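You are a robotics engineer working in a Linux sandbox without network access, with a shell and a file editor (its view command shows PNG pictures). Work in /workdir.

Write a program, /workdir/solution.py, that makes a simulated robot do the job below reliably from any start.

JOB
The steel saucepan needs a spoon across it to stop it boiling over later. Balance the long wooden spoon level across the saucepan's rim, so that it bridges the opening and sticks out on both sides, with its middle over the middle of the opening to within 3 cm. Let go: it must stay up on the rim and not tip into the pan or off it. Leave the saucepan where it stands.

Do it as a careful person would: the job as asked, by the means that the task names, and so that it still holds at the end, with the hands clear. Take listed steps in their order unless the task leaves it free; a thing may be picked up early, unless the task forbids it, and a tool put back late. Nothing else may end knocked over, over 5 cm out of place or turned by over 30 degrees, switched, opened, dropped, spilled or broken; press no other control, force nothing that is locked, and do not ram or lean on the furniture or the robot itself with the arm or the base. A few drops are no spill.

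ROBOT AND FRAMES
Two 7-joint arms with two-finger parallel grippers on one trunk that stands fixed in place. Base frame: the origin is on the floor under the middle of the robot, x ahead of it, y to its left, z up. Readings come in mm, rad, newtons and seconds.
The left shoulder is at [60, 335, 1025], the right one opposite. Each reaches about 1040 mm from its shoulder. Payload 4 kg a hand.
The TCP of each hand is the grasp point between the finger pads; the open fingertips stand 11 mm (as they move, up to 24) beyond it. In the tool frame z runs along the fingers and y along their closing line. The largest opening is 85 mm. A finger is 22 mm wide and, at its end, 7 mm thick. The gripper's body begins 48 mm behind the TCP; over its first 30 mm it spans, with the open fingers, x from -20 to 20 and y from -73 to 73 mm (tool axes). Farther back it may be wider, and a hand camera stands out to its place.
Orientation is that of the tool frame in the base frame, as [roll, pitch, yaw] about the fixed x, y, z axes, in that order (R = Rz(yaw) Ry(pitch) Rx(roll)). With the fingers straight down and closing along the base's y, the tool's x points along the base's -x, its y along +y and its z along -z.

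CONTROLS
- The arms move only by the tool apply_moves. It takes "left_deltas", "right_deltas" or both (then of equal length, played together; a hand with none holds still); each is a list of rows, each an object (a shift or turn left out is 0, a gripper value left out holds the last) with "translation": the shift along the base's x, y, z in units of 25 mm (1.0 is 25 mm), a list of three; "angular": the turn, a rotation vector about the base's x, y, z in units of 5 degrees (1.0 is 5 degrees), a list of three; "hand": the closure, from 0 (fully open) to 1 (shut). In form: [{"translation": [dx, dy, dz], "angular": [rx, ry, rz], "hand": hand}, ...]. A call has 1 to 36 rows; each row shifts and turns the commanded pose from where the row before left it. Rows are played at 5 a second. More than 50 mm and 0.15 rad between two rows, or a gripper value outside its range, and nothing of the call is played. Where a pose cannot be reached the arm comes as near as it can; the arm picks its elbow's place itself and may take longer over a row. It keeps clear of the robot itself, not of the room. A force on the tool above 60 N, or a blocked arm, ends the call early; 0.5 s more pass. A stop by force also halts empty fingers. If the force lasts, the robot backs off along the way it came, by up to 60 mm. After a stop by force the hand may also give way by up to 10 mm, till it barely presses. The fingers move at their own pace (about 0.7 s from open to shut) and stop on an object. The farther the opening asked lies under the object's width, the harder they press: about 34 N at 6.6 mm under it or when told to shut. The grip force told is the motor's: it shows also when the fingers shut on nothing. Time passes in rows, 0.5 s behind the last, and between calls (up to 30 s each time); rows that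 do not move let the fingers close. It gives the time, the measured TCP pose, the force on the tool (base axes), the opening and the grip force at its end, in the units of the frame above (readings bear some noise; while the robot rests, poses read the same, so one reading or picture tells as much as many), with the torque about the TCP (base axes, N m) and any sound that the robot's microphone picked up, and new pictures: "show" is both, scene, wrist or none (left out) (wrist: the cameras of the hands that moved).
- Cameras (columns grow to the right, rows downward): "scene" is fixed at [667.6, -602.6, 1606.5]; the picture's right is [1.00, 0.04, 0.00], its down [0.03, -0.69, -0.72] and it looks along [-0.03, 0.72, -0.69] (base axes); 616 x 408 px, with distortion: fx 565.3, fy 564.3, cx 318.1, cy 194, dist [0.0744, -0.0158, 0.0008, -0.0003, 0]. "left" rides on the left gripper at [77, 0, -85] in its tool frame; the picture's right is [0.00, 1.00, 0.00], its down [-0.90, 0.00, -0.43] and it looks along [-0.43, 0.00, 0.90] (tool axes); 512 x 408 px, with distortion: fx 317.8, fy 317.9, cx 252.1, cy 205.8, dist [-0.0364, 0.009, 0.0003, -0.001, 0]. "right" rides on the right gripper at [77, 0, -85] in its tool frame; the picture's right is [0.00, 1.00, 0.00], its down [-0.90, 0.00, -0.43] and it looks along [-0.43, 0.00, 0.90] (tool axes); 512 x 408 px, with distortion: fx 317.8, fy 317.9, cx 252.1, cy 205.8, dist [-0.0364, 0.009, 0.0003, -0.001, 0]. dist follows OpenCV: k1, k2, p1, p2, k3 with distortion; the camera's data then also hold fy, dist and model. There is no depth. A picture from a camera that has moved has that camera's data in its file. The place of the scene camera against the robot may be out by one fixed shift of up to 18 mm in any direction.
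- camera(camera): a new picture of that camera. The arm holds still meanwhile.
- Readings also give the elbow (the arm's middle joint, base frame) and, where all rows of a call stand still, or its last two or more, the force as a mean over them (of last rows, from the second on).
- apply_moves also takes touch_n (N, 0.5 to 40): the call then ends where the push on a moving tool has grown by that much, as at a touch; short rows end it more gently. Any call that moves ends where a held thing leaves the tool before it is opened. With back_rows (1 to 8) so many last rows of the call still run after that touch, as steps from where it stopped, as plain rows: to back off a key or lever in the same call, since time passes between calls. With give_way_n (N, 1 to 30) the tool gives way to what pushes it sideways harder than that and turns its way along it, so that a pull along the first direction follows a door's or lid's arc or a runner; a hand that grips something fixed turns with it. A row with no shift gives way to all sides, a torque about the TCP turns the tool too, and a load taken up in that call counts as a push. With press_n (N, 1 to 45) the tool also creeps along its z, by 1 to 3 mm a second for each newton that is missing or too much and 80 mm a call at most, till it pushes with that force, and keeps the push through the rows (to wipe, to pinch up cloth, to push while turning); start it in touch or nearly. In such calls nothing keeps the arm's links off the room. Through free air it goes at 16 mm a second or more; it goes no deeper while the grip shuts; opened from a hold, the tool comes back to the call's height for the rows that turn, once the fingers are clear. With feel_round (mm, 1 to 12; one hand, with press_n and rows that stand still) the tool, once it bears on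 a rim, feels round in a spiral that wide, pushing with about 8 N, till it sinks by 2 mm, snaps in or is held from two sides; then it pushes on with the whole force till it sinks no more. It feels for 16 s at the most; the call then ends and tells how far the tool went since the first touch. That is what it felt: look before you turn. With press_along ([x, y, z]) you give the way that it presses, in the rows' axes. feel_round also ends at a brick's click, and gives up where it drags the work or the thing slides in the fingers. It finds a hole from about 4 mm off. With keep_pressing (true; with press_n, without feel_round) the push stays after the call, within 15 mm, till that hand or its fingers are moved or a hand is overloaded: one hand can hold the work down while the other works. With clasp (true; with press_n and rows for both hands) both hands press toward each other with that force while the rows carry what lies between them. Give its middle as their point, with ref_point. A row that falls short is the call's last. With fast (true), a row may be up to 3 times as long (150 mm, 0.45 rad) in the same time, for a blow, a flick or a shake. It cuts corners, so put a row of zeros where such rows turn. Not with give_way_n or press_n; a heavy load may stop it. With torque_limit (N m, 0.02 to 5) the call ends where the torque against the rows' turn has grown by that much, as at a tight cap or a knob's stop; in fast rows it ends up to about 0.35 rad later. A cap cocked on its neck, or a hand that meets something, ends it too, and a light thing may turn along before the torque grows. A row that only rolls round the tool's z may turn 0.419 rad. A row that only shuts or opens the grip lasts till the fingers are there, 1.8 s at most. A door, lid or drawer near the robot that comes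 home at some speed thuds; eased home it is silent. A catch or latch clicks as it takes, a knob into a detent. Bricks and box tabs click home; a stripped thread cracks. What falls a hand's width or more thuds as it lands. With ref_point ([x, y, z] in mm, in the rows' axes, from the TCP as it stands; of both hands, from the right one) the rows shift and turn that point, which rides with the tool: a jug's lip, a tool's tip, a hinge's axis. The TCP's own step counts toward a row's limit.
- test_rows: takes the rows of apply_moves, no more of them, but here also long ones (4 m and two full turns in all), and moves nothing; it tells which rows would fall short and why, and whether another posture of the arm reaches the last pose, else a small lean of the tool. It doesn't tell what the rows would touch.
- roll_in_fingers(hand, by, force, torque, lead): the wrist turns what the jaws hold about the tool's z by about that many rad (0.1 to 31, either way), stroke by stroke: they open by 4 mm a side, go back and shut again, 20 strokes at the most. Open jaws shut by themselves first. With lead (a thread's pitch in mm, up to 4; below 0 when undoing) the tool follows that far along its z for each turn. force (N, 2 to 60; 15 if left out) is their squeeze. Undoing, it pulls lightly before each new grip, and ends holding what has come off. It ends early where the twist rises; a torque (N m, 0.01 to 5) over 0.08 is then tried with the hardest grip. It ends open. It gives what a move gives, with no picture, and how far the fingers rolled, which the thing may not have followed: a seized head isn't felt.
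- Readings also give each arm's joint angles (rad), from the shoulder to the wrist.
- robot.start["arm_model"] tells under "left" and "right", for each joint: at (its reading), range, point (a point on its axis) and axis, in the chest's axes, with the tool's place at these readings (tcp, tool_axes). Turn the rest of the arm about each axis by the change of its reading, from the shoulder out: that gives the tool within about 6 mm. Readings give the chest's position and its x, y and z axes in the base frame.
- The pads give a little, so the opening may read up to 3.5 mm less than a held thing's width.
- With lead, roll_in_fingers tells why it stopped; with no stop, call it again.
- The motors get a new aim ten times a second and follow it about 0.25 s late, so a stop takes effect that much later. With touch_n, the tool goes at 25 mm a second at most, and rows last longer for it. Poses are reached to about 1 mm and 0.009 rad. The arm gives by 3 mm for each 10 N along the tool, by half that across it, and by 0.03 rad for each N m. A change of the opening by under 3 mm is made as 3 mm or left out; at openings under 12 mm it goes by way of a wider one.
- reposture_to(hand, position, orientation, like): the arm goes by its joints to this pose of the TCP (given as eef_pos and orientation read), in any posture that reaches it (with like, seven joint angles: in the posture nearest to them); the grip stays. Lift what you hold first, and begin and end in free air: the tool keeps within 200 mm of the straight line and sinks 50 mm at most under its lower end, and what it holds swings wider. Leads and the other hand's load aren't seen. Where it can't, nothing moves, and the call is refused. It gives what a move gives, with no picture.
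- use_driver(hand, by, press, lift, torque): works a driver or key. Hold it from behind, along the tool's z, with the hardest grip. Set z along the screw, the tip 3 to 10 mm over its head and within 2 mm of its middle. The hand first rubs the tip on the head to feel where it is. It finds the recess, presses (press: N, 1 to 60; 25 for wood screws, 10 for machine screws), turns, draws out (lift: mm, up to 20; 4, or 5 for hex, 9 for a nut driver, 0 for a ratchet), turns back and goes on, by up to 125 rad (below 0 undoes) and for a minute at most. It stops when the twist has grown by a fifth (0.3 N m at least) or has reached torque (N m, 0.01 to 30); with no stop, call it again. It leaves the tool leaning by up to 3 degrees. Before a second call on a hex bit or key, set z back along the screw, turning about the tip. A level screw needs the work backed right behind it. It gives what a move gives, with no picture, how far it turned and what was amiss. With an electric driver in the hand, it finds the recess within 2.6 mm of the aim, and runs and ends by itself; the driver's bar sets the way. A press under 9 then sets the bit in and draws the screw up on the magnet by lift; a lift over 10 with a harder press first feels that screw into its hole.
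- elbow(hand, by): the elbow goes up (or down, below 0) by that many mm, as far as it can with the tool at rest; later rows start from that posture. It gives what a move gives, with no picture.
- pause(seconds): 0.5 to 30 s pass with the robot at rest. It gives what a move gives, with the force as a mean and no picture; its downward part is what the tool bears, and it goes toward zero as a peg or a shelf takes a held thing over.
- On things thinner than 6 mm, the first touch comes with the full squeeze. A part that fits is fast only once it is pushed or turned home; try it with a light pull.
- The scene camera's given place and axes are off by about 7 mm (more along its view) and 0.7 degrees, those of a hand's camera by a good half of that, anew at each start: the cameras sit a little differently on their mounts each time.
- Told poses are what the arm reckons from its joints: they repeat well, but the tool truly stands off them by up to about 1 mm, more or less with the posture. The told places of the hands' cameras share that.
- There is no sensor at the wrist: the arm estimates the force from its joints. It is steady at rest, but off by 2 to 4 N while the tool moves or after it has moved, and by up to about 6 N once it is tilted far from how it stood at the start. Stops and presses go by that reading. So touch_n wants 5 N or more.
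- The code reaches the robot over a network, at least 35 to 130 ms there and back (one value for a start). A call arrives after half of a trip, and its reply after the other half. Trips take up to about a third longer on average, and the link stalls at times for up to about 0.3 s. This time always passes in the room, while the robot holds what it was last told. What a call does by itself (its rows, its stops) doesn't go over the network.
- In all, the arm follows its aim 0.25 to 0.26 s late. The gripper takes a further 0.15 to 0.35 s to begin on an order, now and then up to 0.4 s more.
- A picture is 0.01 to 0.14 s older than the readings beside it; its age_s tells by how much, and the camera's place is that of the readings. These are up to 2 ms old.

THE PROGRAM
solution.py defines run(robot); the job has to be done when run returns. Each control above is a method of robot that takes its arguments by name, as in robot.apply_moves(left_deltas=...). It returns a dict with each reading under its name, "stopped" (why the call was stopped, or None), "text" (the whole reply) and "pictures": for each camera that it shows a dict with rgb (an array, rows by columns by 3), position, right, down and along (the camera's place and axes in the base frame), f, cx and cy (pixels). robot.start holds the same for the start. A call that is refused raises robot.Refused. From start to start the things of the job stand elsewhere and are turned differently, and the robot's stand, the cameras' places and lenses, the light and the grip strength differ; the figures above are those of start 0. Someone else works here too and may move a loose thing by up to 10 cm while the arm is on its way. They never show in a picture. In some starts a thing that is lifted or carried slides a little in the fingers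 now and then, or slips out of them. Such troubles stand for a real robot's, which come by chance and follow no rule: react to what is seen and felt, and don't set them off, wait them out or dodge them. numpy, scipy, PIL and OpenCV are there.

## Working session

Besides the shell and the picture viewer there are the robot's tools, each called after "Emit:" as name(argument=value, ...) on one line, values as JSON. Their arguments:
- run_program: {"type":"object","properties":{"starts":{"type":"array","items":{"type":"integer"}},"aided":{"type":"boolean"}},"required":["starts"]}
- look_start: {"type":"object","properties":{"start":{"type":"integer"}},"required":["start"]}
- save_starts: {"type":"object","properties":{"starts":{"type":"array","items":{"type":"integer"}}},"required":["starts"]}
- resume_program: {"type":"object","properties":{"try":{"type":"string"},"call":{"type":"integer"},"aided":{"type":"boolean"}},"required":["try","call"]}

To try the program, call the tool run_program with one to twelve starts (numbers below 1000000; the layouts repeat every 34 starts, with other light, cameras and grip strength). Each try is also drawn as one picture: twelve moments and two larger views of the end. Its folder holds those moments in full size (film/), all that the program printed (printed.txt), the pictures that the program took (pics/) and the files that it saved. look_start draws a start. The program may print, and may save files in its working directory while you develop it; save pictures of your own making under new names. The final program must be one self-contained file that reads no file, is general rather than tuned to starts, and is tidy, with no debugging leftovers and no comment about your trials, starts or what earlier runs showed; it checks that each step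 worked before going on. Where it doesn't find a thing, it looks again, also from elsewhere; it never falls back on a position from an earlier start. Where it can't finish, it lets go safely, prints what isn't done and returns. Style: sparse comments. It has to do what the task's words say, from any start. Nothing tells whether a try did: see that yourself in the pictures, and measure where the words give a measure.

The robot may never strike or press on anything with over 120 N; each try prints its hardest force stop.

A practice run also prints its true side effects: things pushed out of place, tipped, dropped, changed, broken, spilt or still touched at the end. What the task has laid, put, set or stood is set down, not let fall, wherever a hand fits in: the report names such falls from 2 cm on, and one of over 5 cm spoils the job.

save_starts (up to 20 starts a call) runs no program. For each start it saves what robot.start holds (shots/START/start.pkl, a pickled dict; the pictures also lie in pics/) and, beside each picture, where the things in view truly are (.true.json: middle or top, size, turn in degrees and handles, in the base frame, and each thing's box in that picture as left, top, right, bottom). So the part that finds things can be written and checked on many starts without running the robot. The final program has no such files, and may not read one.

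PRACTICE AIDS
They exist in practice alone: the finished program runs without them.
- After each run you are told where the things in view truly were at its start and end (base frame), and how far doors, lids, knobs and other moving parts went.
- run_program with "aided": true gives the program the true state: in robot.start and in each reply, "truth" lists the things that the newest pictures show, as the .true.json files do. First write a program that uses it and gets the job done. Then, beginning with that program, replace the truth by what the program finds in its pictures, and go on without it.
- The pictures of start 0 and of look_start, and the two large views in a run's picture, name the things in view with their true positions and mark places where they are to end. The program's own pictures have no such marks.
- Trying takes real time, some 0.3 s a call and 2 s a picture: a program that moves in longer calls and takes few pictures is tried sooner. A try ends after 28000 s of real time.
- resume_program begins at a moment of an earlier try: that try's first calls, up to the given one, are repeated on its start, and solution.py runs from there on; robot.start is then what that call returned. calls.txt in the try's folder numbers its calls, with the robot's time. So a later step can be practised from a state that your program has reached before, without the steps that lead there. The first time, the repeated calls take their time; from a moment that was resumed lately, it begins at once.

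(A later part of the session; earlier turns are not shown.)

```bash
cd /workdir && cat dev/aided2.py && cat dev/data.py && cat truth.py mont.py
```

```text
import itertools, json
import numpy as np
from scipy.spatial.transform import Rotation as Rot

def print(*a):
    open('trace.txt','a').write(' '.join(map(str,a))+'\n')
SH={'left':np.array([60,335,1025.]),'right':np.array([60,-335,1025.])}
SIDE={'left':1,'right':-1}
rad=np.radians
def wrap(a): return (a+np.pi)%(2*np.pi)-np.pi
def att(yaw,pitch,roll=0):
    return Rot.from_euler('ZXY',[yaw,roll,-pitch]).as_matrix()@np.diag([1,-1,-1.])
def balls():
    b=[(0,0,-75,30),(0,0,-110,43),(-45,0,-100,28),(77,0,-95,28),(60,25,-150,28),(60,-25,-150,28)]
    b+=[(0,0,z,48) for z in (-160,-210,-260,-310)]
    for y,z,r in [(20,12,10),(23,-8,12),(38,-28,14),(46,-50,15),(53,-72,15)]: b+=[(0,y,z,r),(0,-y,z,r)]
    return np.array(b,float)
B=balls()
def pan_dist(P,pc,hy):
    d=P[...,:2]-pc
    a=np.linalg.norm(d,axis=-1)-89; h=P[...,2]-1011
    body=np.where((a<0)&(h<0),np.maximum(a,h),np.hypot(np.maximum(a,0),np.maximum(h,0)))
    e=np.array([np.cos(hy),np.sin(hy)])
    t=np.clip(d@e,89,245)
    hd=np.sqrt(((d-t[...,None]*e)**2).sum(-1)+(P[...,2]-999)**2)-14
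    return np.minimum(body,hd)
def tcp_for(pt,R):
    corner=np.array([-11*min(1,R[2,0]/0.4),0,23.5])
    t=pt-R@corner
    t[2]=pt[2]-6+11*abs(R[2,0])+23.5*abs(R[2,2])
    return t
def plan(c,yaw,pc,hy):
    u=np.array([np.cos(yaw),np.sin(yaw),0]); out=[]
    ps=np.radians(np.arange(-180,180,10))
    for arm,sense,s,th,sk in itertools.product(SH,(1,-1),(-55,-40,-20,0,20,40),(15,25,35,45),(0,-12,12,-24,24)):
        y=yaw+(sense<0)*np.pi+rad(sk)
        R=att(y,rad(th))
        tcp=tcp_for(c+s*u,R)
        cl=(pan_dist(tcp+B[:,:3]@R.T,pc,hy)-B[:,3]).min()
        if cl<8: continue
        az=np.arctan2(*(tcp-SH[arm])[1::-1]); az2=np.arctan2(*(pc-SH[arm][:2])[::-1])
        if abs(wrap(y-az))>rad(140): continue
        w=tcp-309.5*R[:,2]
        r1=np.linalg.norm(w-SH[arm]); r2=np.linalg.norm(w+[0,0,125]-SH[arm])
        u2=np.array([np.cos(yaw+rad(sk)),np.sin(yaw+rad(sk)),0])
        rel=w-(c+s*u-s*u2); a=wrap(ps-yaw-rad(sk))
        W=np.stack([pc[0]+rel[0]*np.cos(a)-rel[1]*np.sin(a),pc[1]+rel[0]*np.sin(a)+rel[1]*np.cos(a),0*a+w[2]+125],1)
        r3=np.linalg.norm(W-SH[arm],axis=1)
        off=np.abs(np.sin(ps-hy))
        rr=np.maximum(r3,max(r1,r2))
        cost=np.maximum(rr-680,0)**2/100+abs(sk)/2+abs(th-35)/10+abs(s-15)/20+np.abs(a)*2+(sense<0)*3+np.maximum(25-cl,0)/4+np.where((off<0.55)|(rr>727),1e3,0)
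        k=cost.argmin()
        out.append((round(cost[k],1),arm,sense,s,th,sk,a[k],round(cl),round(r1),round(r2),round(r3[k])))
    return min(out)

class A:
    def __init__(s,robot): s.r=robot; s.last=dict(robot.start); s.log=[]; s.T={}; s.note(robot.start,'start')
    def note(s,r,tag):
        for t in r.get('truth',[]): s.T[t['name']]=t
        s.log.append({'tag':tag,'time':r.get('time_s'),'truth':r.get('truth'),'pics':list(r.get('pictures') or {}),**{k:s.last[k] for k in s.last if k.startswith(('left_','right_'))}})
        json.dump(s.log,open('log.json','w'))
    def state(s,h):
        p=np.array(s.last[h+'_eef_pos']); R=Rot.from_euler('xyz',s.last[h+'_orientation']).as_matrix()
        y,ro,pi=Rot.from_matrix(R@np.diag([1,-1,-1.])).as_euler('ZXY')
        j7=s.last[h+'_joint angles'][6]
        az=np.arctan2(*(p-SH[h])[1::-1]); guess=az-SIDE[h]*j7
        return np.r_[p,guess+wrap(y-guess),-pi,ro]
    def rows(s,h,q,n,hand):
        q0=s.state(h); out=[]; prev=q0
        for k in range(1,n+1):
            f=k/n
            if n>4: f=0.5*f+0.25*(1-np.cos(np.pi*f))
            c=q0+(q-q0)*f
            row={'translation':list((c[:3]-prev[:3])/25),'angular':list(np.degrees(Rot.from_matrix(att(*c[3:])@att(*prev[3:]).T).as_rotvec())/5)}
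            if hand is not None: row['hand']=hand
            out.append(row); prev=c
        return out
    def go(s,tag,goals,hand=None,step=35,**kw):
        n=1; G={}
        for h,q in goals.items():
            q=np.array(q,float); az=np.arctan2(*(q[:3]-SH[h])[1::-1]); q[3]=az+wrap(q[3]-az); G[h]=q
            d=q-s.state(h)
            n=max(n,int(np.ceil(np.linalg.norm(d[:3])/step)),int(np.ceil(np.linalg.norm(d[3:])/0.105)))
        rows={h+'_deltas':s.rows(h,q,n,hand) for h,q in G.items()}
        for k in range(0,n,36):
            kk=dict(kw)
            if k+36<n: kk.pop('show',None)
            r=s.r.apply_moves(**{a:b[k:k+36] for a,b in rows.items()},**kk)
            s.last.update(r); s.note(r,tag)
            if r['stopped']: break
        extra=[l for l in r['text'].split('\n') if not l.startswith(('left_','right_','chest','time','left joints','right joints'))]
        for h in G: print(tag,r['time_s'],h,np.round(G[h][:3]),'err',np.round(s.state(h)-G[h],2)[:3],'w',r[h+'_width'],'gf',r[h+'_grip_force'],'F',r[h+'_ft_force'],'j',r[h+'_joint angles'][3:],(r['stopped'] or '')[:70],[e[:120] for e in extra if not e.startswith('stopped')])
        if 'show' in kw: s.tell()
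        return r
    def cam(s,tag,*names):
        for n in names:
            r=s.r.camera(camera=n); s.last.update(r); s.note(r,tag)
        s.tell()
    def tell(s):
        sp=s.T['wooden spoon']; pan=s.T['saucepan']
        print('      spoon',sp['centre'],sp['yaw'],sp['tilt'],sp['foot_top_z'],sp['handles'],'pan',pan['centre'],pan['yaw'])
    def things(s):
        sp=s.T['wooden spoon']; pan=s.T['saucepan']; hy=rad(pan['yaw'])
        c=np.array(sp['centre']); c[2]-=2
        return c,rad(sp['yaw']),np.array(pan['centre'][:2])-83*np.array([np.cos(hy),np.sin(hy)]),hy


def joints(h,q):
    R=att(*q[3:]); w=q[:3]-309.5*R[:,2]-SH[h]; d=min(np.linalg.norm(w),734)
    az=np.arctan2(w[1],w[0])
    j4=np.arccos((d*d-420.8**2-314.3**2)/(2*420.8*314.3))
    j2=np.arctan2(np.hypot(w[0],w[1]),w[2])-np.arctan2(314.3*np.sin(j4),420.8+314.3*np.cos(j4))
    M=Rot.from_euler('ZY',[az,j2+j4]).as_matrix().T@R@np.diag([-1,-1,1.])
    j5,j6,j7=Rot.from_matrix(M).as_euler('ZYZ'); k=SIDE[h]
    return np.array([-k*az,j2,0,j4,k*j5,j6,k*j7])
def lookout(h,C,T):
    d=np.array(T,float)-C
    roll=np.arctan2(d[1],-d[2]); pitch=np.arctan2(d[0],np.hypot(d[1],d[2]))+rad(25.5-8)
    return np.r_[np.array(C)-att(0,pitch,roll)@[77,0,-85],0,pitch,roll]
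def swing(a,tag,h,q):
    j=joints(h,q)
    r=a.r.reposture_to(hand=h,position=list(q[:3]),orientation=list(Rot.from_matrix(att(*q[3:])).as_euler('xyz')),like=list(j))
    a.last.update(r); a.note(r,tag)
    print(tag,r['time_s'],h,np.round(q[:3]),np.round(a.state(h)-q,2),np.round(j,2),r[h+'_joint angles'],r[h+'_elbow'],r['stopped'])

def run(robot):
    a=A(robot)
    ym=(a.state('left')[1]+a.state('right')[1])/2
    look={h:lookout(h,[540,max(ym+SIDE[h]*240,-330),1400],[680,ym+SIDE[h]*50,930]) for h in SH}
    for h in SH: swing(a,'survey',h,look[h])
    a.cam('survey','left','right','scene')
    c,yaw,pc,hy=a.things()
    h='left' if c[1]>-100 else 'right'
    u=np.array([np.cos(yaw),np.sin(yaw),0]); th=TH; s=20
    R=att(yaw,rad(th)); g=np.r_[tcp_for(c+s*u,R),yaw,rad(th),0]
    up=np.array([0,0,1,0,0,0.])
    swing(a,'hover',h,g+110*up)
    a.go('hover1',{h:g+45*up},hand=0.58,show='wrist')
    a.go('near',{h:g+10*up},hand=0.58)
    a.go('touch',{h:g-6*up},step=2,touch_n=6,show='wrist')
    q=a.state(h)
    a.go('close',{h:q+0*up},hand=1,show='wrist')
    q=a.state(h)
    a.go('lift0',{h:q+20*up},step=10,show='wrist')
    a.go('lift1',{h:q+115*up},step=25,show='wrist')
    for k in range(3):
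        a.go('hold',{h:q+115*up+(k%2)*np.array([0,-60,0,0,0,0])},step=10,show='wrist')
TH=0
import json,glob,os,cv2,numpy as np
def pic(path):
    d=json.load(open(path[:-4]+'.json'))
    for k in ('position','right','down','along','dist'): d[k]=np.array(d[k],float)
    d['rgb']=cv2.imread(path)[:,:,::-1].copy(); d['path']=path; d['name']=path[:-4].split('_')[-1]
    return d
def frames(run):
    """(tag, pics, truth, log entry) for each call with pictures"""
    L=[e for e in json.load(open(run+'/log.json')) if e['pics']]
    nums=sorted({os.path.basename(p)[:3] for p in glob.glob(run+'/pics/*.png')})
    T={}
    assert len(L)==len(nums),(run,len(L),len(nums))
    for e,n in zip(L,nums):
        T=dict(T); T.update({t['name']:t for t in e['truth'] or []})
        yield e['tag'],{c:pic(f'{run}/pics/{n}_{c}.png') for c in e['pics']},T,e
def project(p,P):
    R=np.stack([p['right'],p['down'],p['along']]); q=(np.asarray(P,float)-p['position'])@R.T
    x,y=q[...,0]/q[...,2],q[...,1]/q[...,2]; r=x*x+y*y; k1,k2,p1,p2,k3=p['dist']
    g=1+k1*r+k2*r*r+k3*r**3
    return np.stack([p['cx']+p['f']*(x*g+2*p1*x*y+p2*(r+2*x*x)),p['cy']+p['fy']*(y*g+p1*(r+2*y*y)+2*p2*x*y)],-1)
def ortho(p,c,yaw,z,L,W,res):
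    s,t=np.meshgrid(np.arange(-L,L,res),np.arange(W,-W,-res))
    P=np.stack([c[0]+s*np.cos(yaw)-t*np.sin(yaw),c[1]+s*np.sin(yaw)+t*np.cos(yaw),0*s+z],-1)
    uv=project(p,P).astype(np.float32)
    return cv2.remap(p['rgb'],uv[...,0],uv[...,1],cv2.INTER_CUBIC)
def pan_centre(T):
    p=T['saucepan']; y=np.radians(p['yaw']); return np.array(p['centre'][:2])-83*np.array([np.cos(y),np.sin(y)]),y
import json,pickle,numpy as np
def truth(i):
    d={}
    for c in ('scene','left','right'):
        for t in json.load(open(f'shots/{i}/pics/000_{c}.true.json'))['things']:
            d.setdefault(t['name'],dict(t)).setdefault('boxes',{})
            if 'box' in t: d[t['name']]['boxes'][c]=t['box']
    return d
def start(i): return pickle.load(open(f'shots/{i}/start.pkl','rb'))
if __name__=='__main__':
  for i in range(34):
    d=truth(i); s=start(i)
    print(i,'L',s['left_eef_pos'],'R',s['right_eef_pos'],'cam',s['pictures']['scene']['position'],s['chest position'])
    for n,t in d.items(): print('    ',n,t['centre'],t['size'],t['yaw'],t['tilt'],t['foot_top_z'],t.get('handles'),list(t['boxes']))
import sys,cv2,numpy as np
def mont(files,out,cols=3,scale=1.0):
    ims=[]
    for f in files:
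        im=cv2.imread(f) if isinstance(f,str) else f
        im=cv2.resize(im,None,fx=scale,fy=scale,interpolation=cv2.INTER_CUBIC if scale>=1 else cv2.INTER_AREA)
        if isinstance(f,str): cv2.putText(im,'/'.join(f.split('/')[-3::2]),(3,14),0,0.45,(0,255,255),1)
        ims.append(im)
    H=max(i.shape[0] for i in ims);W=max(i.shape[1] for i in ims)
    ims=[np.pad(i,((0,H-i.shape[0]),(0,W-i.shape[1]),(0,0))) for i in ims]
    while len(ims)%cols: ims.append(np.zeros_like(ims[0]))
    cv2.imwrite(out,np.vstack([np.hstack(ims[r:r+cols]) for r in range(0,len(ims),cols)]))
if __name__=='__main__':
    mont(sys.argv[4:],sys.argv[1],int(sys.argv[2]),float(sys.argv[3]))
```

```bash
cd /workdir && cat dev/col.py dev/shape.py && ls runs/006_start1 runs/006_start1/pics | head -60 && python mont.py mine/a.png 3 1.0 runs/006_start1/pics/001_left.png runs/006_start1/pics/002_right.png runs/006_start1/pics/003_scene.png runs/007_start13/pics/001_left.png runs/007_start13/pics/002_right.png runs/007_start13/pics/003_scene.png
```

```text
import sys; sys.path[:0]=['/workdir','/workdir/dev']
from data import *; from mont import mont
import pickle
from truth import truth,start
def chroma(rgb):
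    f=np.log(cv2.GaussianBlur(rgb.astype(np.float32),(0,0),0.8)+8)
    a=f[...,0]-f[...,1]; b=f[...,1]-f[...,2]; l=f.mean(2)
    m=(l>np.percentile(l,45))&(np.abs(a)<0.25)&(np.abs(b)<0.28)
    return a,b,l,np.median(a[m]),np.median(b[m]),np.median(l[m])
rows=[]
def one(p,sp,name):
    a,b,l,a0,b0,l0=chroma(p['rgb'])
    y=np.radians(sp['yaw']); u=np.array([np.cos(y),np.sin(y),0]); c=np.array(sp['centre'])
    uv=project(p,c+np.arange(95,125,3)[:,None]*u).round().astype(int)
    if (uv<0).any() or (uv>=[a.shape[1],a.shape[0]]).any(): return
    g=lambda m:np.median(m[uv[:,1],uv[:,0]])
    rows.append((a0,b0,l0,g(a)-a0,g(b)-b0,g(l)-l0,name))
for run in sorted(glob.glob('runs/00[45]*')):
    for tag,P,T,e in frames(run):
        if tag in('survey','hover0','hover1','touch','lift1','end0'):
            for k,p in P.items():
                if k!='scene': one(p,T['wooden spoon'],p['path'])
R=np.array([r[:6] for r in rows]); print(len(R)); np.set_printoptions(precision=2,suppress=True)
for q in (0,5,10,25,50,75,95,100): print(q,np.percentile(R,q,axis=0))
ims=[]
for f in ['runs/005_start8/pics/001_left.png','runs/005_start6/pics/001_right.png','runs/005_start12/pics/001_right.png','runs/005_start9/pics/001_left.png']:
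    p=pic(f); a,b,l,a0,b0,l0=chroma(p['rgb'])
    ims+=[p['rgb'][:,:,::-1]]+[cv2.applyColorMap(np.clip(x,0,255).astype(np.uint8),cv2.COLORMAP_TURBO) for x in ((a-a0+.1)*400,(b-b0+.1)*255)]
mont(ims,'mine/a.png',3,0.9)
import sys; sys.path[:0]=['/workdir','/workdir/dev']
from data import *; from mont import mont
ims=[];pans=[]
for run in ['runs/004_start0','runs/004_start5','runs/005_start6','runs/005_start8','runs/005_start10','runs/005_start12']:
    for tag,P,T,e in frames(run):
        sp=T['wooden spoon']
        h=[k for k in P if k!='scene']
        if tag=='hover0' and 'scene' in P:
            im=ortho(P[h[0]],sp['centre'],np.radians(sp['yaw']),923,170,35,0.25)[:,:,::-1].copy()
            for s in range(-160,170,10): cv2.line(im,(int((s+170)*4),0),(int((s+170)*4),14 if s%50==0 else 6),(255,0,0),1)
            for t in range(-30,31,10): cv2.line(im,(0,int((t+35)*4)),(10,int((t+35)*4)),(255,0,0),1)
            if len(ims)<4: ims.append(im)
        if tag=='over' and 'scene' in P:
            c,y=pan_centre(T)
            im=ortho(P[h[0]],c,0,1006.5,110,110,0.4)[:,:,::-1].copy()
            for a in range(0,360,15):
                for r in (83,89): cv2.circle(im,(int((110+r*np.cos(np.radians(a)))/.4),int((110+r*np.sin(np.radians(a)))/.4)),1,(0,0,255),-1)
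            pans.append(im)
mont(ims,'mine/a.png',1); mont(pans,'mine/b.png',3)
runs/006_start1:
calls.txt
film
film.png
log.json
pics
printed.txt
solution.py
trace.txt

runs/006_start1/pics:
000_left.json
000_left.png
000_right.json
000_right.png
000_scene.json
000_scene.png
005_left.json
005_left.png
006_right.json
006_right.png
007_scene.json
007_scene.png
009_left.json
009_left.png
012_left.json
012_left.png
013_left.json
013_left.png
014_left.json
014_left.png
015_left.json
015_left.png
017_left.json
017_left.png
018_left.json
018_left.png
019_left.json
019_left.png[ WARN:0@0.007] global loadsave.cpp:275 findDecoder imread_('runs/006_start1/pics/001_left.png'): can't open/read file: check file path/integrity
Traceback (most recent call last):
  File "/workdir/mont.py", line 14, in <module>
    mont(sys.argv[4:],sys.argv[1],int(sys.argv[2]),float(sys.argv[3]))
    ~~~~^^^^^^^^^^^^^^^^^^^^^^^^^^^^^^^^^^^^^^^^^^^^^^^^^^^^^^^^^^^^^^
  File "/workdir/mont.py", line 6, in mont
    im=cv2.resize(im,None,fx=scale,fy=scale,interpolation=cv2.INTER_CUBIC if scale>=1 else cv2.INTER_AREA)
cv2.error: OpenCV(4.12.0) /io/opencv/modules/imgproc/src/resize.cpp:4208: error: (-215:Assertion failed) !ssize.empty() in function 'resize'
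```

View /workdir/mine/a.png

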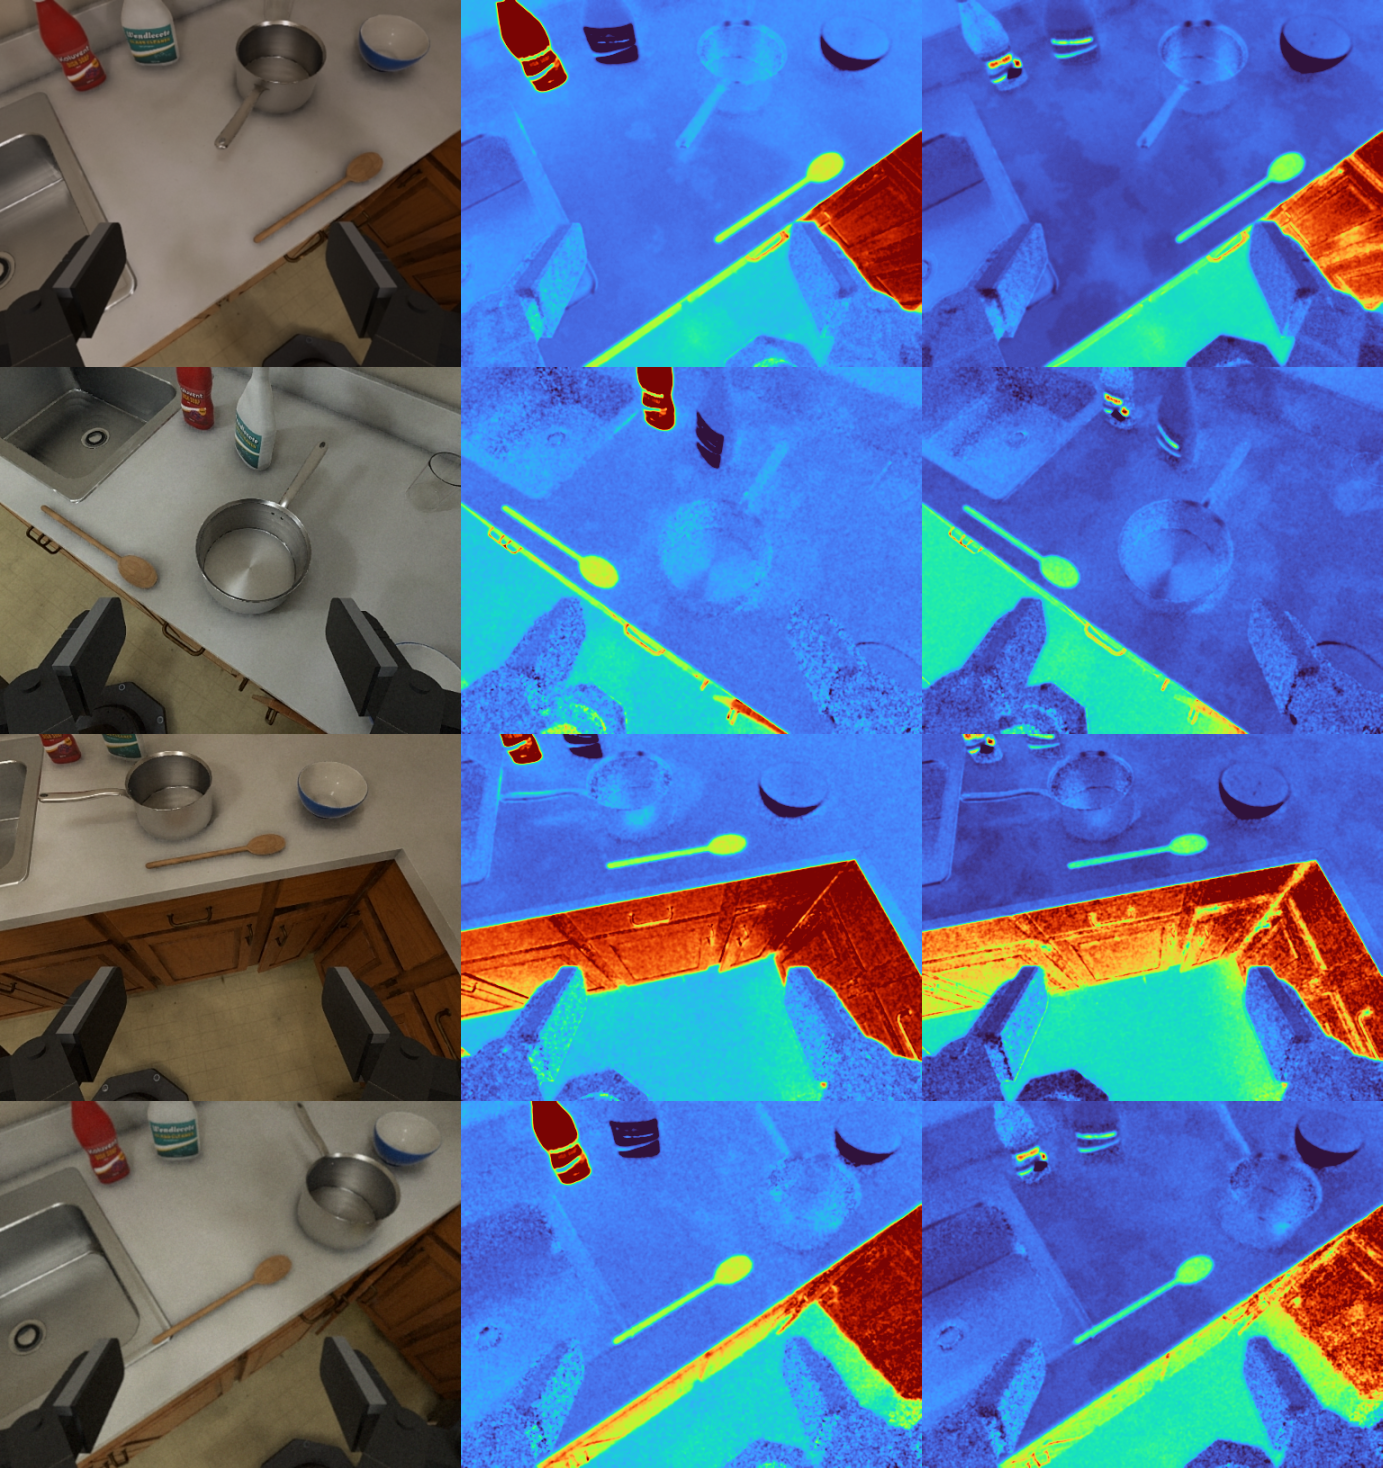

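```bash
cd /workdir && python mont.py mine/a.png 3 0.9 $(for r in 006_start1 006_start3 007_start13 007_start19; do ls runs/$r/pics/005_left.png runs/$r/pics/006_right.png runs/$r/pics/007_scene.png; done) && cat runs/007_start13/trace.txt | head -20; cat runs/006_start1/pics/005_left.json; cat runs/006_start1/calls.txt
```

```text
hover 3.4 left [ 515.   86. 1068.] [ 0.1  -0.14 -0.2   0.   -0.    0.  ] [ 0.07  0.41  0.    1.57 -0.84  1.24  1.82] [0.068, 0.405, 0.019, 1.573, -0.845, 1.253, 1.836] [225.9, 324.0, 1411.1] None
hover1 4.6 left [515.  86. 983.] err [0.2  0.16 0.2 ] w 36.1 gf 0.1 F [-0.2, -1.3, -0.6] j [1.707, -0.909, 1.096, 2.03]  []
near 5.6 left [515.  86. 946.] err [-0.3  -0.44 -0.6 ] w 36.1 gf 0.0 F [-1.0, -2.3, 0.5] j [1.752, -0.946, 1.025, 2.117]  []
touch 7.7 left [515.  86. 932.] err [ 0.3  -0.24  5.8 ] w 36.1 gf 0.0 F [-1.8, -1.5, -0.1] j [1.768, -0.962, 1.0, 2.14] stopped in row 7 (left hand): the force on the tool changed by as much []
      spoon [515.0, 97.0, 922.0] -90.0 0 [914.0, 930.0] [[515.0, 156.0, 920.0]] pan [743.0, -200.0, 963.0] 0.0
close 8.6 left [515.  86. 939.] err [-0.2  0.2 -0.1] w 36.1 gf 0.1 F [-0.7, -1.5, 0.8] j [1.766, -0.953, 0.997, 2.129]  []
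close 9.9 left [515.  86. 939.] err [0.  0.2 0.2] w 10.6 gf 26.0 F [-0.6, -0.2, 1.8] j [1.768, -0.96, 1.002, 2.138]  []
      spoon [515.0, 97.0, 922.0] -90.0 4 [912.0, 931.0] [[515.0, 156.0, 920.0]] pan [743.0, -200.0, 963.0] 0.0
lift0 10.9 left [515.  86. 958.] err [ 0.5  0.2 -0.2] w 10.6 gf 26.2 F [-0.2, -0.3, -0.4] j [1.745, -0.935, 1.033, 2.089]  []
      spoon [515.0, 97.0, 941.0] -90.0 4 [931.0, 950.0] [[515.0, 156.0, 939.0]] pan [743.0, -200.0, 963.0] 0.0
lift1 12.4 left [ 515.   86. 1053.] err [-0.6 -0.4  0.6] w 10.6 gf 26.1 F [-0.9, -1.5, 0.6] j [1.604, -0.846, 1.21, 1.862]  []
      spoon [514.0, 96.0, 1036.0] -90.0 4 [1027.0, 1046.0] [[514.0, 156.0, 1035.0]] pan [743.0, -200.0, 963.0] 0.0
hold 14.4 left [ 515.  146. 1053.] err [ 0.1  0.5 -0.5] w 10.6 gf 25.7 F [-1.7, -2.5, -1.4] j [1.604, -0.826, 1.306, 1.955]  []
      spoon [515.0, 157.0, 1035.0] -90.0 4 [1025.0, 1046.0] [[515.0, 217.0, 1034.0]] pan [743.0, -200.0, 963.0] 0.0
hold 16.5 left [ 515.   86. 1053.] err [ 0.4 -0.1 -0.2] w 10.6 gf 25.6 F [-0.5, -2.2, 0.5] j [1.606, -0.857, 1.215, 1.871]  []
      spoon [515.0, 96.0, 1035.0] -90.0 4 [1025.0, 1046.0] [[515.0, 156.0, 1034.0]] pan [743.0, -200.0, 963.0] 0.0
down 17.9 left [515.  86. 953.] err [-0.1  0.2 -0.1] w 10.6 gf 25.2 F [-1.8, -1.1, -1.0] j [1.751, -0.935, 1.021, 2.098]  []
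      spoon [515.0, 97.0, 936.0] -90.0 4 [926.0, 946.0] [[515.0, 156.0, 934.0]] pan [743.0, -200.0, 963.0] 0.0
down 19.2 left [515.  86. 940.] err [ 0.4  0.  -0.1] w 10.6 gf 26.1 F [-0.5, -1.4, -0.6] j [1.763, -0.948, 0.997, 2.128]  []
open 20.6 left [516.  86. 940.] err [ 0.   0.  -0.1] w 36.1 gf 0.0 F [-0.4, -1.4, -0.1] j [1.763, -0.946, 0.997, 2.128]  []
{"position": [540.7, 177.8, 1400.0], "right": [-0.0057, -0.9287, 0.3708], "down": [-0.9913, -0.0435, -0.1241], "along": [0.1314, -0.3683, -0.9204], "f": 317.8, "cx": 252.1, "cy": 205.8, "fy": 317.9, "dist": [-0.0364, 0.009, 0.0003, -0.001, 0], "model": "radial", "age_s": 0.022}1 9.2 s reposture_to
2 17.5 s reposture_to
3 17.6 s camera
4 17.7 s camera
5 17.9 s camera
6 22.4 s reposture_to
7 23.4 s apply_moves
8 24.4 s apply_moves
9 25.7 s apply_moves
10 27.1 s apply_moves
11 28.1 s apply_moves
12 29.1 s apply_moves
13 30.9 s apply_moves
14 31.9 s apply_moves
15 32.8 s apply_movesls: cannot access 'runs/007_start13/pics/006_right.png': No such file or directory
ls: cannot access 'runs/007_start13/pics/007_scene.png': No such file or directory
ls: cannot access 'runs/007_start19/pics/006_right.png': No such file or directory
ls: cannot access 'runs/007_start19/pics/007_scene.png': No such file or directory
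```

View /workdir/mine/a.png

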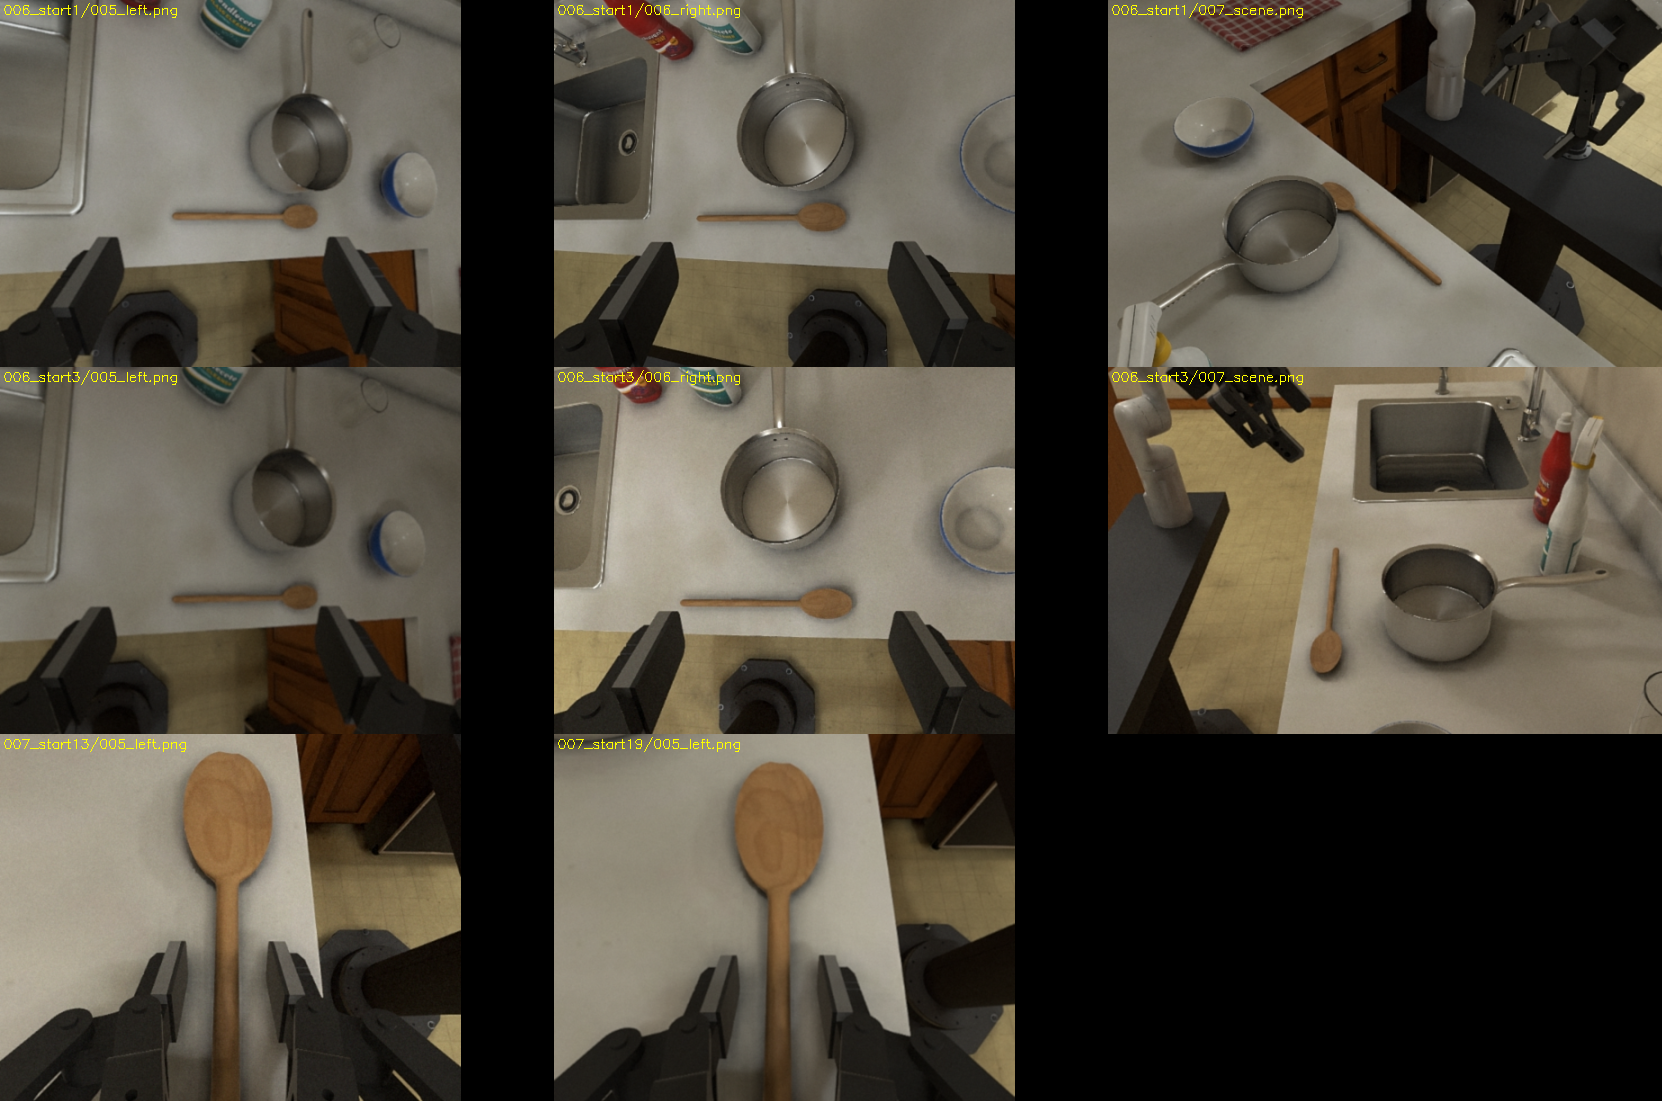

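```bash
cd /workdir && grep -l "left the tool" runs/*/trace.txt; for f in $(grep -l "left the tool" runs/*/trace.txt); do echo == $f; grep -A12 -m1 "^touch" $f | cut -c1-170; done | head -120
```

```text
runs/005_start1/trace.txt
runs/005_start3/trace.txt
runs/005_start9/trace.txt
runs/006_start1/trace.txt
runs/007_start19/trace.txt
runs/007_start9/trace.txt
== runs/005_start1/trace.txt
touch 16.5 left [551. -79. 932.] err [ 0.   -0.34  5.6 ] w 35.3 gf 0.0 F [2.8, 1.0, -0.1] j [1.497, -1.018, 0.906, 1.866] stopped in row 8 (left hand): the force on the t
      spoon [551.0, -68.0, 922.0] -90.0 0 [914.0, 930.0] [[551.0, -9.0, 920.0]] pan [765.0, -150.0, 963.0] 0.0
close 17.3 left [551. -80. 939.] err [-0.1 -0.1  0.3] w 35.3 gf 0.0 F [2.7, 1.3, -0.6] j [1.499, -1.011, 0.901, 1.861]  []
      spoon [552.0, -68.0, 922.0] -90.0 1 [914.0, 930.0] [[552.0, -9.0, 920.0]] pan [765.0, -150.0, 963.0] 0.0
lift0 21.0 left [551. -80. 960.] err [-0.4  0.8 -0.9] w 11.2 gf 33.8 F [2.3, 1.2, -1.1] j [1.477, -0.984, 0.932, 1.808]  []
      spoon [551.0, -68.0, 941.0] -90.0 1 [933.0, 950.0] [[552.0, -8.0, 940.0]] pan [765.0, -150.0, 963.0] 0.0
lift1 22.8 left [ 551.  -80. 1065.] err [ 0.8  0.2 -0.2] w 0.0 gf 11.8 F [2.6, 1.8, -1.4] j [1.306, -0.86, 1.114, 1.557] stopped in row 5 (left hand): the held thing left
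      spoon [570.0, -67.0, 931.0] -90.0 84 [896.0, 965.0] [[568.0, -8.0, 926.0]] pan [765.0, -150.0, 963.0] 0.0
      spoon [551.0, -68.0, 923.0] -92.0 8 [910.0, 936.0] [[554.0, -8.0, 921.0]] pan [765.0, -150.0, 963.0] 0.0
over 24.9 left [ 687. -160. 1064.] err [-0.14  0.   -0.1 ] w 0.0 gf 29.9 F [1.0, 0.3, 0.4] j [0.841, -0.796, 1.002, 1.049]  []
      spoon [550.0, -67.0, 922.0] -93.0 0 [914.0, 930.0] [[553.0, -8.0, 920.0]] pan [765.0, -150.0, 963.0] 0.0
      spoon [550.0, -67.0, 922.0] -93.0 0 [914.0, 930.0] [[553.0, -8.0, 920.0]] pan [765.0, -150.0, 963.0] 0.0
LOST
== runs/005_start3/trace.txt
touch 20.6 right [ 525. -220.  934.] err [-0.3   0.33  5.44] w 36.3 gf 0.0 F [-0.8, 2.2, 2.8] j [1.4, -0.056, 1.323, -1.805] stopped in row 8 (right hand): the force on t
      spoon [525.0, -204.0, 922.0] -90.0 0 [914.0, 930.0] [[525.0, -145.0, 920.0]] pan [783.0, -250.0, 963.0] 0.0
close 21.4 right [ 525. -219.  940.] err [ 0.  -0.1 -0.2] w 36.3 gf 0.1 F [-0.6, 2.1, 1.0] j [1.398, -0.054, 1.325, -1.805]  []
      spoon [524.0, -204.0, 922.0] -90.0 4 [913.0, 931.0] [[524.0, -145.0, 920.0]] pan [783.0, -250.0, 963.0] 0.0
lift0 25.4 right [ 525. -219.  960.] err [-0.1  0.1 -0.1] w 0.0 gf 34.9 F [-2.4, 3.0, -0.4] j [1.37, -0.04, 1.368, -1.794] stopped in row 2 (right hand): the held thing l
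      spoon [524.0, -204.0, 922.0] -90.0 0 [914.0, 930.0] [[525.0, -144.0, 920.0]] pan [783.0, -250.0, 963.0] 0.0
lift1 27.1 right [ 525. -219. 1065.] err [-0.4  0.   0.1] w 0.0 gf 34.7 F [-2.7, 2.9, 1.0] j [1.169, 0.026, 1.616, -1.726]  []
      spoon [524.0, -204.0, 922.0] -90.0 0 [914.0, 930.0] [[525.0, -144.0, 920.0]] pan [783.0, -250.0, 963.0] 0.0
      spoon [524.0, -204.0, 922.0] -90.0 0 [914.0, 930.0] [[525.0, -144.0, 920.0]] pan [783.0, -250.0, 963.0] 0.0
over 29.5 right [ 708. -263. 1065.] err [ 0.49 -0.1  -0.1 ] w 0.0 gf 34.9 F [-1.5, 2.5, 1.1] j [0.878, 0.024, 1.365, -1.194]  []
      spoon [524.0, -204.0, 922.0] -90.0 0 [914.0, 930.0] [[525.0, -144.0, 920.0]] pan [783.0, -250.0, 963.0] 0.0
      spoon [524.0, -204.0, 922.0] -90.0 0 [914.0, 930.0] [[525.0, -144.0, 920.0]] pan [783.0, -250.0, 963.0] 0.0
LOST
== runs/005_start9/trace.txt
touch 16.1 left [611.  18. 933.] err [ 0.9  -0.04  5.2 ] w 35.4 gf 0.4 F [-2.9, -0.5, 2.1] j [1.356, -0.834, 1.03, 1.855] stopped in row 9 (left hand): the force on the t
      spoon [611.0, 9.0, 923.0] -90.0 1 [913.0, 933.0] [[611.0, 68.0, 922.0]] pan [721.0, -320.0, 963.0] -16.0
close 16.9 left [612.  18. 940.] err [ 0.1  0.3 -0.1] w 35.4 gf 0.1 F [-0.9, -0.6, 0.6] j [1.356, -0.833, 1.03, 1.854]  []
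      spoon [611.0, 8.0, 923.0] -90.0 3 [912.0, 934.0] [[611.0, 68.0, 922.0]] pan [721.0, -320.0, 963.0] -16.0
lift0 20.6 left [612.  18. 960.] err [-0.7  0.2 -0.2] w 11.2 gf 19.8 F [-0.3, -1.2, 1.8] j [1.33, -0.815, 1.068, 1.806]  []
      spoon [610.0, 9.0, 943.0] -90.0 3 [931.0, 954.0] [[611.0, 68.0, 942.0]] pan [721.0, -320.0, 963.0] -16.0
lift1 22.1 left [ 612.   18. 1065.] err [ -0.4  -0.9 -15.4] w 0.0 gf 19.7 F [-0.7, -1.7, 2.4] j [1.192, -0.757, 1.223, 1.625] stopped in row 5 (left hand): the held thing
      spoon [606.0, 21.0, 923.0] -89.0 1 [913.0, 933.0] [[606.0, 81.0, 922.0]] pan [721.0, -320.0, 963.0] -16.0
      spoon [606.0, 21.0, 923.0] -89.0 1 [913.0, 933.0] [[606.0, 81.0, 922.0]] pan [721.0, -320.0, 963.0] -16.0
over 25.4 left [ 648. -297. 1050.] err [ 0.36 -0.34  0.2 ] w 0.0 gf 18.5 F [-2.1, -1.7, 1.5] j [0.742, -0.536, 0.78, 0.305]  []
      spoon [606.0, 21.0, 923.0] -89.0 1 [913.0, 933.0] [[606.0, 81.0, 922.0]] pan [721.0, -320.0, 963.0] -16.0
      spoon [606.0, 21.0, 923.0] -89.0 1 [913.0, 933.0] [[606.0, 81.0, 922.0]] pan [721.0, -320.0, 963.0] -16.0
LOST
== runs/006_start1/trace.txt
touch 25.7 left [551. -88. 932.] err [-0.3  0.  13.9] w 35.6 gf 0.2 F [0.4, 0.5, -0.7] j [0.771, 0.016, 1.464, 0.859] stopped in row 3 (left hand): the force on the tool 
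      spoon [551.0, -68.0, 922.0] -90.0 0 [914.0, 930.0] [[551.0, -9.0, 920.0]] pan [767.0, -151.0, 963.0] 0.0
close 27.1 left [551. -88. 945.] err [0.  0.  0.9] w 10.1 gf 39.2 F [0.7, 0.3, 1.5] j [0.749, 0.016, 1.484, 0.86]  []
      spoon [551.0, -68.0, 922.0] -90.0 10 [910.0, 935.0] [[551.0, -9.0, 921.0]] pan [767.0, -151.0, 963.0] 0.0
lift0 28.1 left [551. -88. 966.] err [ 0.1  0.1 -1.2] w 9.5 gf 38.9 F [-0.4, -0.7, -1.1] j [0.696, 0.016, 1.541, 0.86]  []
      spoon [551.0, -68.0, 941.0] -90.0 12 [927.0, 955.0] [[551.0, -9.0, 939.0]] pan [767.0, -151.0, 963.0] 0.0
lift1 29.1 left [ 551.  -88. 1061.] err [  0.2   0.1 -54.5] w 0.0 gf 31.3 F [-0.2, 0.9, -0.2] j [0.55, 0.016, 1.681, 0.862] stopped in row 2 (left hand): the held thing l
      spoon [554.0, -67.0, 922.0] -89.0 13 [909.0, 935.0] [[553.0, -7.0, 920.0]] pan [767.0, -151.0, 963.0] 0.0
hold 30.9 left [ 551.  -88. 1061.] err [ 0.3  0.1 -0.3] w 0.0 gf 31.4 F [-0.5, -1.1, -0.3] j [0.195, 0.014, 1.951, 0.866]  []
      spoon [554.0, -67.0, 922.0] -89.0 13 [909.0, 935.0] [[553.0, -7.0, 920.0]] pan [767.0, -151.0, 963.0] 0.0
hold 31.9 left [ 551. -148. 1061.] err [-0.3 54.8  0.3] w 0.0 gf 31.6 F [0.3, -0.7, -0.5] j [0.061, 0.01, 2.026, 0.86]  ['left hand out of reach, approached as far as the
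      spoon [554.0, -67.0, 922.0] -89.0 13 [909.0, 935.0] [[553.0, -7.0, 920.0]] pan [767.0, -151.0, 963.0] 0.0
hold 32.8 left [ 551.  -88. 1061.] err [ 0.  -0.1 -0.6] w 0.0 gf 31.2 F [-0.1, -0.9, -0.5] j [0.183, 0.014, 1.96, 0.866]  []
== runs/007_start19/trace.txt
touch 8.5 left [530. 111. 932.] err [0.3  0.26 5.7 ] w 36.1 gf 0.0 F [-1.0, 1.1, 0.8] j [1.716, -0.925, 1.056, 2.142] stopped in row 8 (left hand): the force on the tool 
      spoon [530.0, 122.0, 922.0] -90.0 0 [914.0, 930.0] [[531.0, 181.0, 920.0]] pan [676.0, -227.0, 963.0] -83.0
close 9.2 left [530. 111. 939.] err [-0.7 -1.  -0.2] w 36.1 gf 0.0 F [-0.8, 0.6, -0.1] j [1.716, -0.925, 1.054, 2.14]  []
close 10.5 left [530. 111. 939.] err [0.4 0.4 0.3] w 11.3 gf 33.9 F [-0.6, 0.5, 0.5] j [1.712, -0.923, 1.058, 2.14]  []
      spoon [530.0, 122.0, 922.0] -90.0 1 [914.0, 930.0] [[530.0, 181.0, 920.0]] pan [676.0, -227.0, 963.0] -83.0
lift0 11.5 left [530. 111. 958.] err [-0.1  0.3  0.1] w 11.3 gf 33.8 F [1.0, 0.2, -0.5] j [1.693, -0.904, 1.089, 2.094]  []
      spoon [530.0, 121.0, 941.0] -90.0 1 [932.0, 949.0] [[530.0, 181.0, 939.0]] pan [676.0, -227.0, 963.0] -83.0
lift1 12.8 left [ 530.  111. 1053.] err [-0.3 -0.6  0.5] w 11.3 gf 33.6 F [-1.3, 1.4, -2.2] j [1.55, -0.826, 1.264, 1.878]  []
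      spoon [530.0, 121.0, 1036.0] -90.0 1 [1027.0, 1045.0] [[530.0, 180.0, 1035.0]] pan [676.0, -227.0, 963.0] -83.0
hold 14.8 left [ 530.  171. 1053.] err [ 0.2  0.3 -0.5] w 11.3 gf 33.6 F [0.1, 0.0, -1.0] j [1.538, -0.806, 1.361, 1.967]  []
      spoon [530.0, 181.0, 1035.0] -90.0 2 [1025.0, 1044.0] [[530.0, 241.0, 1033.0]] pan [676.0, -227.0, 963.0] -83.0
hold 16.8 left [ 530.  111. 1053.] err [ 0.1 -0.4 -0.9] w 11.3 gf 33.7 F [0.6, 1.3, -0.9] j [1.55, -0.831, 1.267, 1.885]  []
      spoon [530.0, 121.0, 1035.0] -90.0 1 [1026.0, 1043.0] [[530.0, 180.0, 1033.0]] pan [676.0, -227.0, 963.0] -83.0
== runs/007_start9/trace.txt
touch 8.1 left [611.  -2. 933.] err [ 0.   -0.34  5.3 ] w 36.0 gf 0.6 F [-1.2, -0.5, 2.4] j [1.351, -0.873, 1.019, 1.841] stopped in row 8 (left hand): the force on the t
      spoon [611.0, 9.0, 923.0] -90.0 1 [913.0, 933.0] [[611.0, 68.0, 922.0]] pan [721.0, -320.0, 963.0] -16.0
close 8.8 left [611.  -2. 940.] err [ 0.   0.4 -0.5] w 36.0 gf 0.0 F [-0.4, -0.8, 0.6] j [1.349, -0.871, 1.023, 1.838]  []
close 10.1 left [611.  -2. 940.] err [ 0.   0.3 -0.2] w 11.2 gf 23.5 F [-0.5, -0.9, 0.9] j [1.349, -0.871, 1.023, 1.838]  []
      spoon [610.0, 9.0, 923.0] -90.0 1 [912.0, 933.0] [[611.0, 68.0, 922.0]] pan [721.0, -320.0, 963.0] -16.0
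lift0 11.1 left [611.  -2. 959.] err [-0.1 -0.5  0.9] w 10.9 gf 23.3 F [-0.7, -1.4, 0.8] j [1.326, -0.853, 1.052, 1.798]  []
      spoon [610.0, 9.0, 942.0] -90.0 4 [930.0, 954.0] [[611.0, 68.0, 941.0]] pan [721.0, -320.0, 963.0] -16.0
lift1 12.4 left [ 611.   -2. 1054.] err [-0.3 -0.3 -0.4] w 10.9 gf 24.2 F [-2.4, -0.5, 0.2] j [1.178, -0.787, 1.22, 1.607]  []
      spoon [610.0, 9.0, 1035.0] -90.0 4 [1024.0, 1047.0] [[610.0, 68.0, 1035.0]] pan [721.0, -320.0, 963.0] -16.0
hold 14.4 left [ 611.   58. 1054.] err [-0.4  1.1 -0.1] w 10.9 gf 23.7 F [1.2, -1.2, -1.0] j [1.223, -0.803, 1.286, 1.709]  []
      spoon [610.0, 70.0, 1036.0] -90.0 4 [1025.0, 1046.0] [[610.0, 129.0, 1035.0]] pan [721.0, -320.0, 963.0] -16.0
hold 16.4 left [ 611.   -2. 1054.] err [ 0.  -0.7 -0.4] w 10.9 gf 24.4 F [-0.5, -0.3, 0.6] j [1.175, -0.785, 1.22, 1.604]  []
      spoon [610.0, 8.0, 1036.0] -90.0 4 [1024.0, 1047.0] [[611.0, 68.0, 1035.0]] pan [721.0, -320.0, 963.0] -16.0
```

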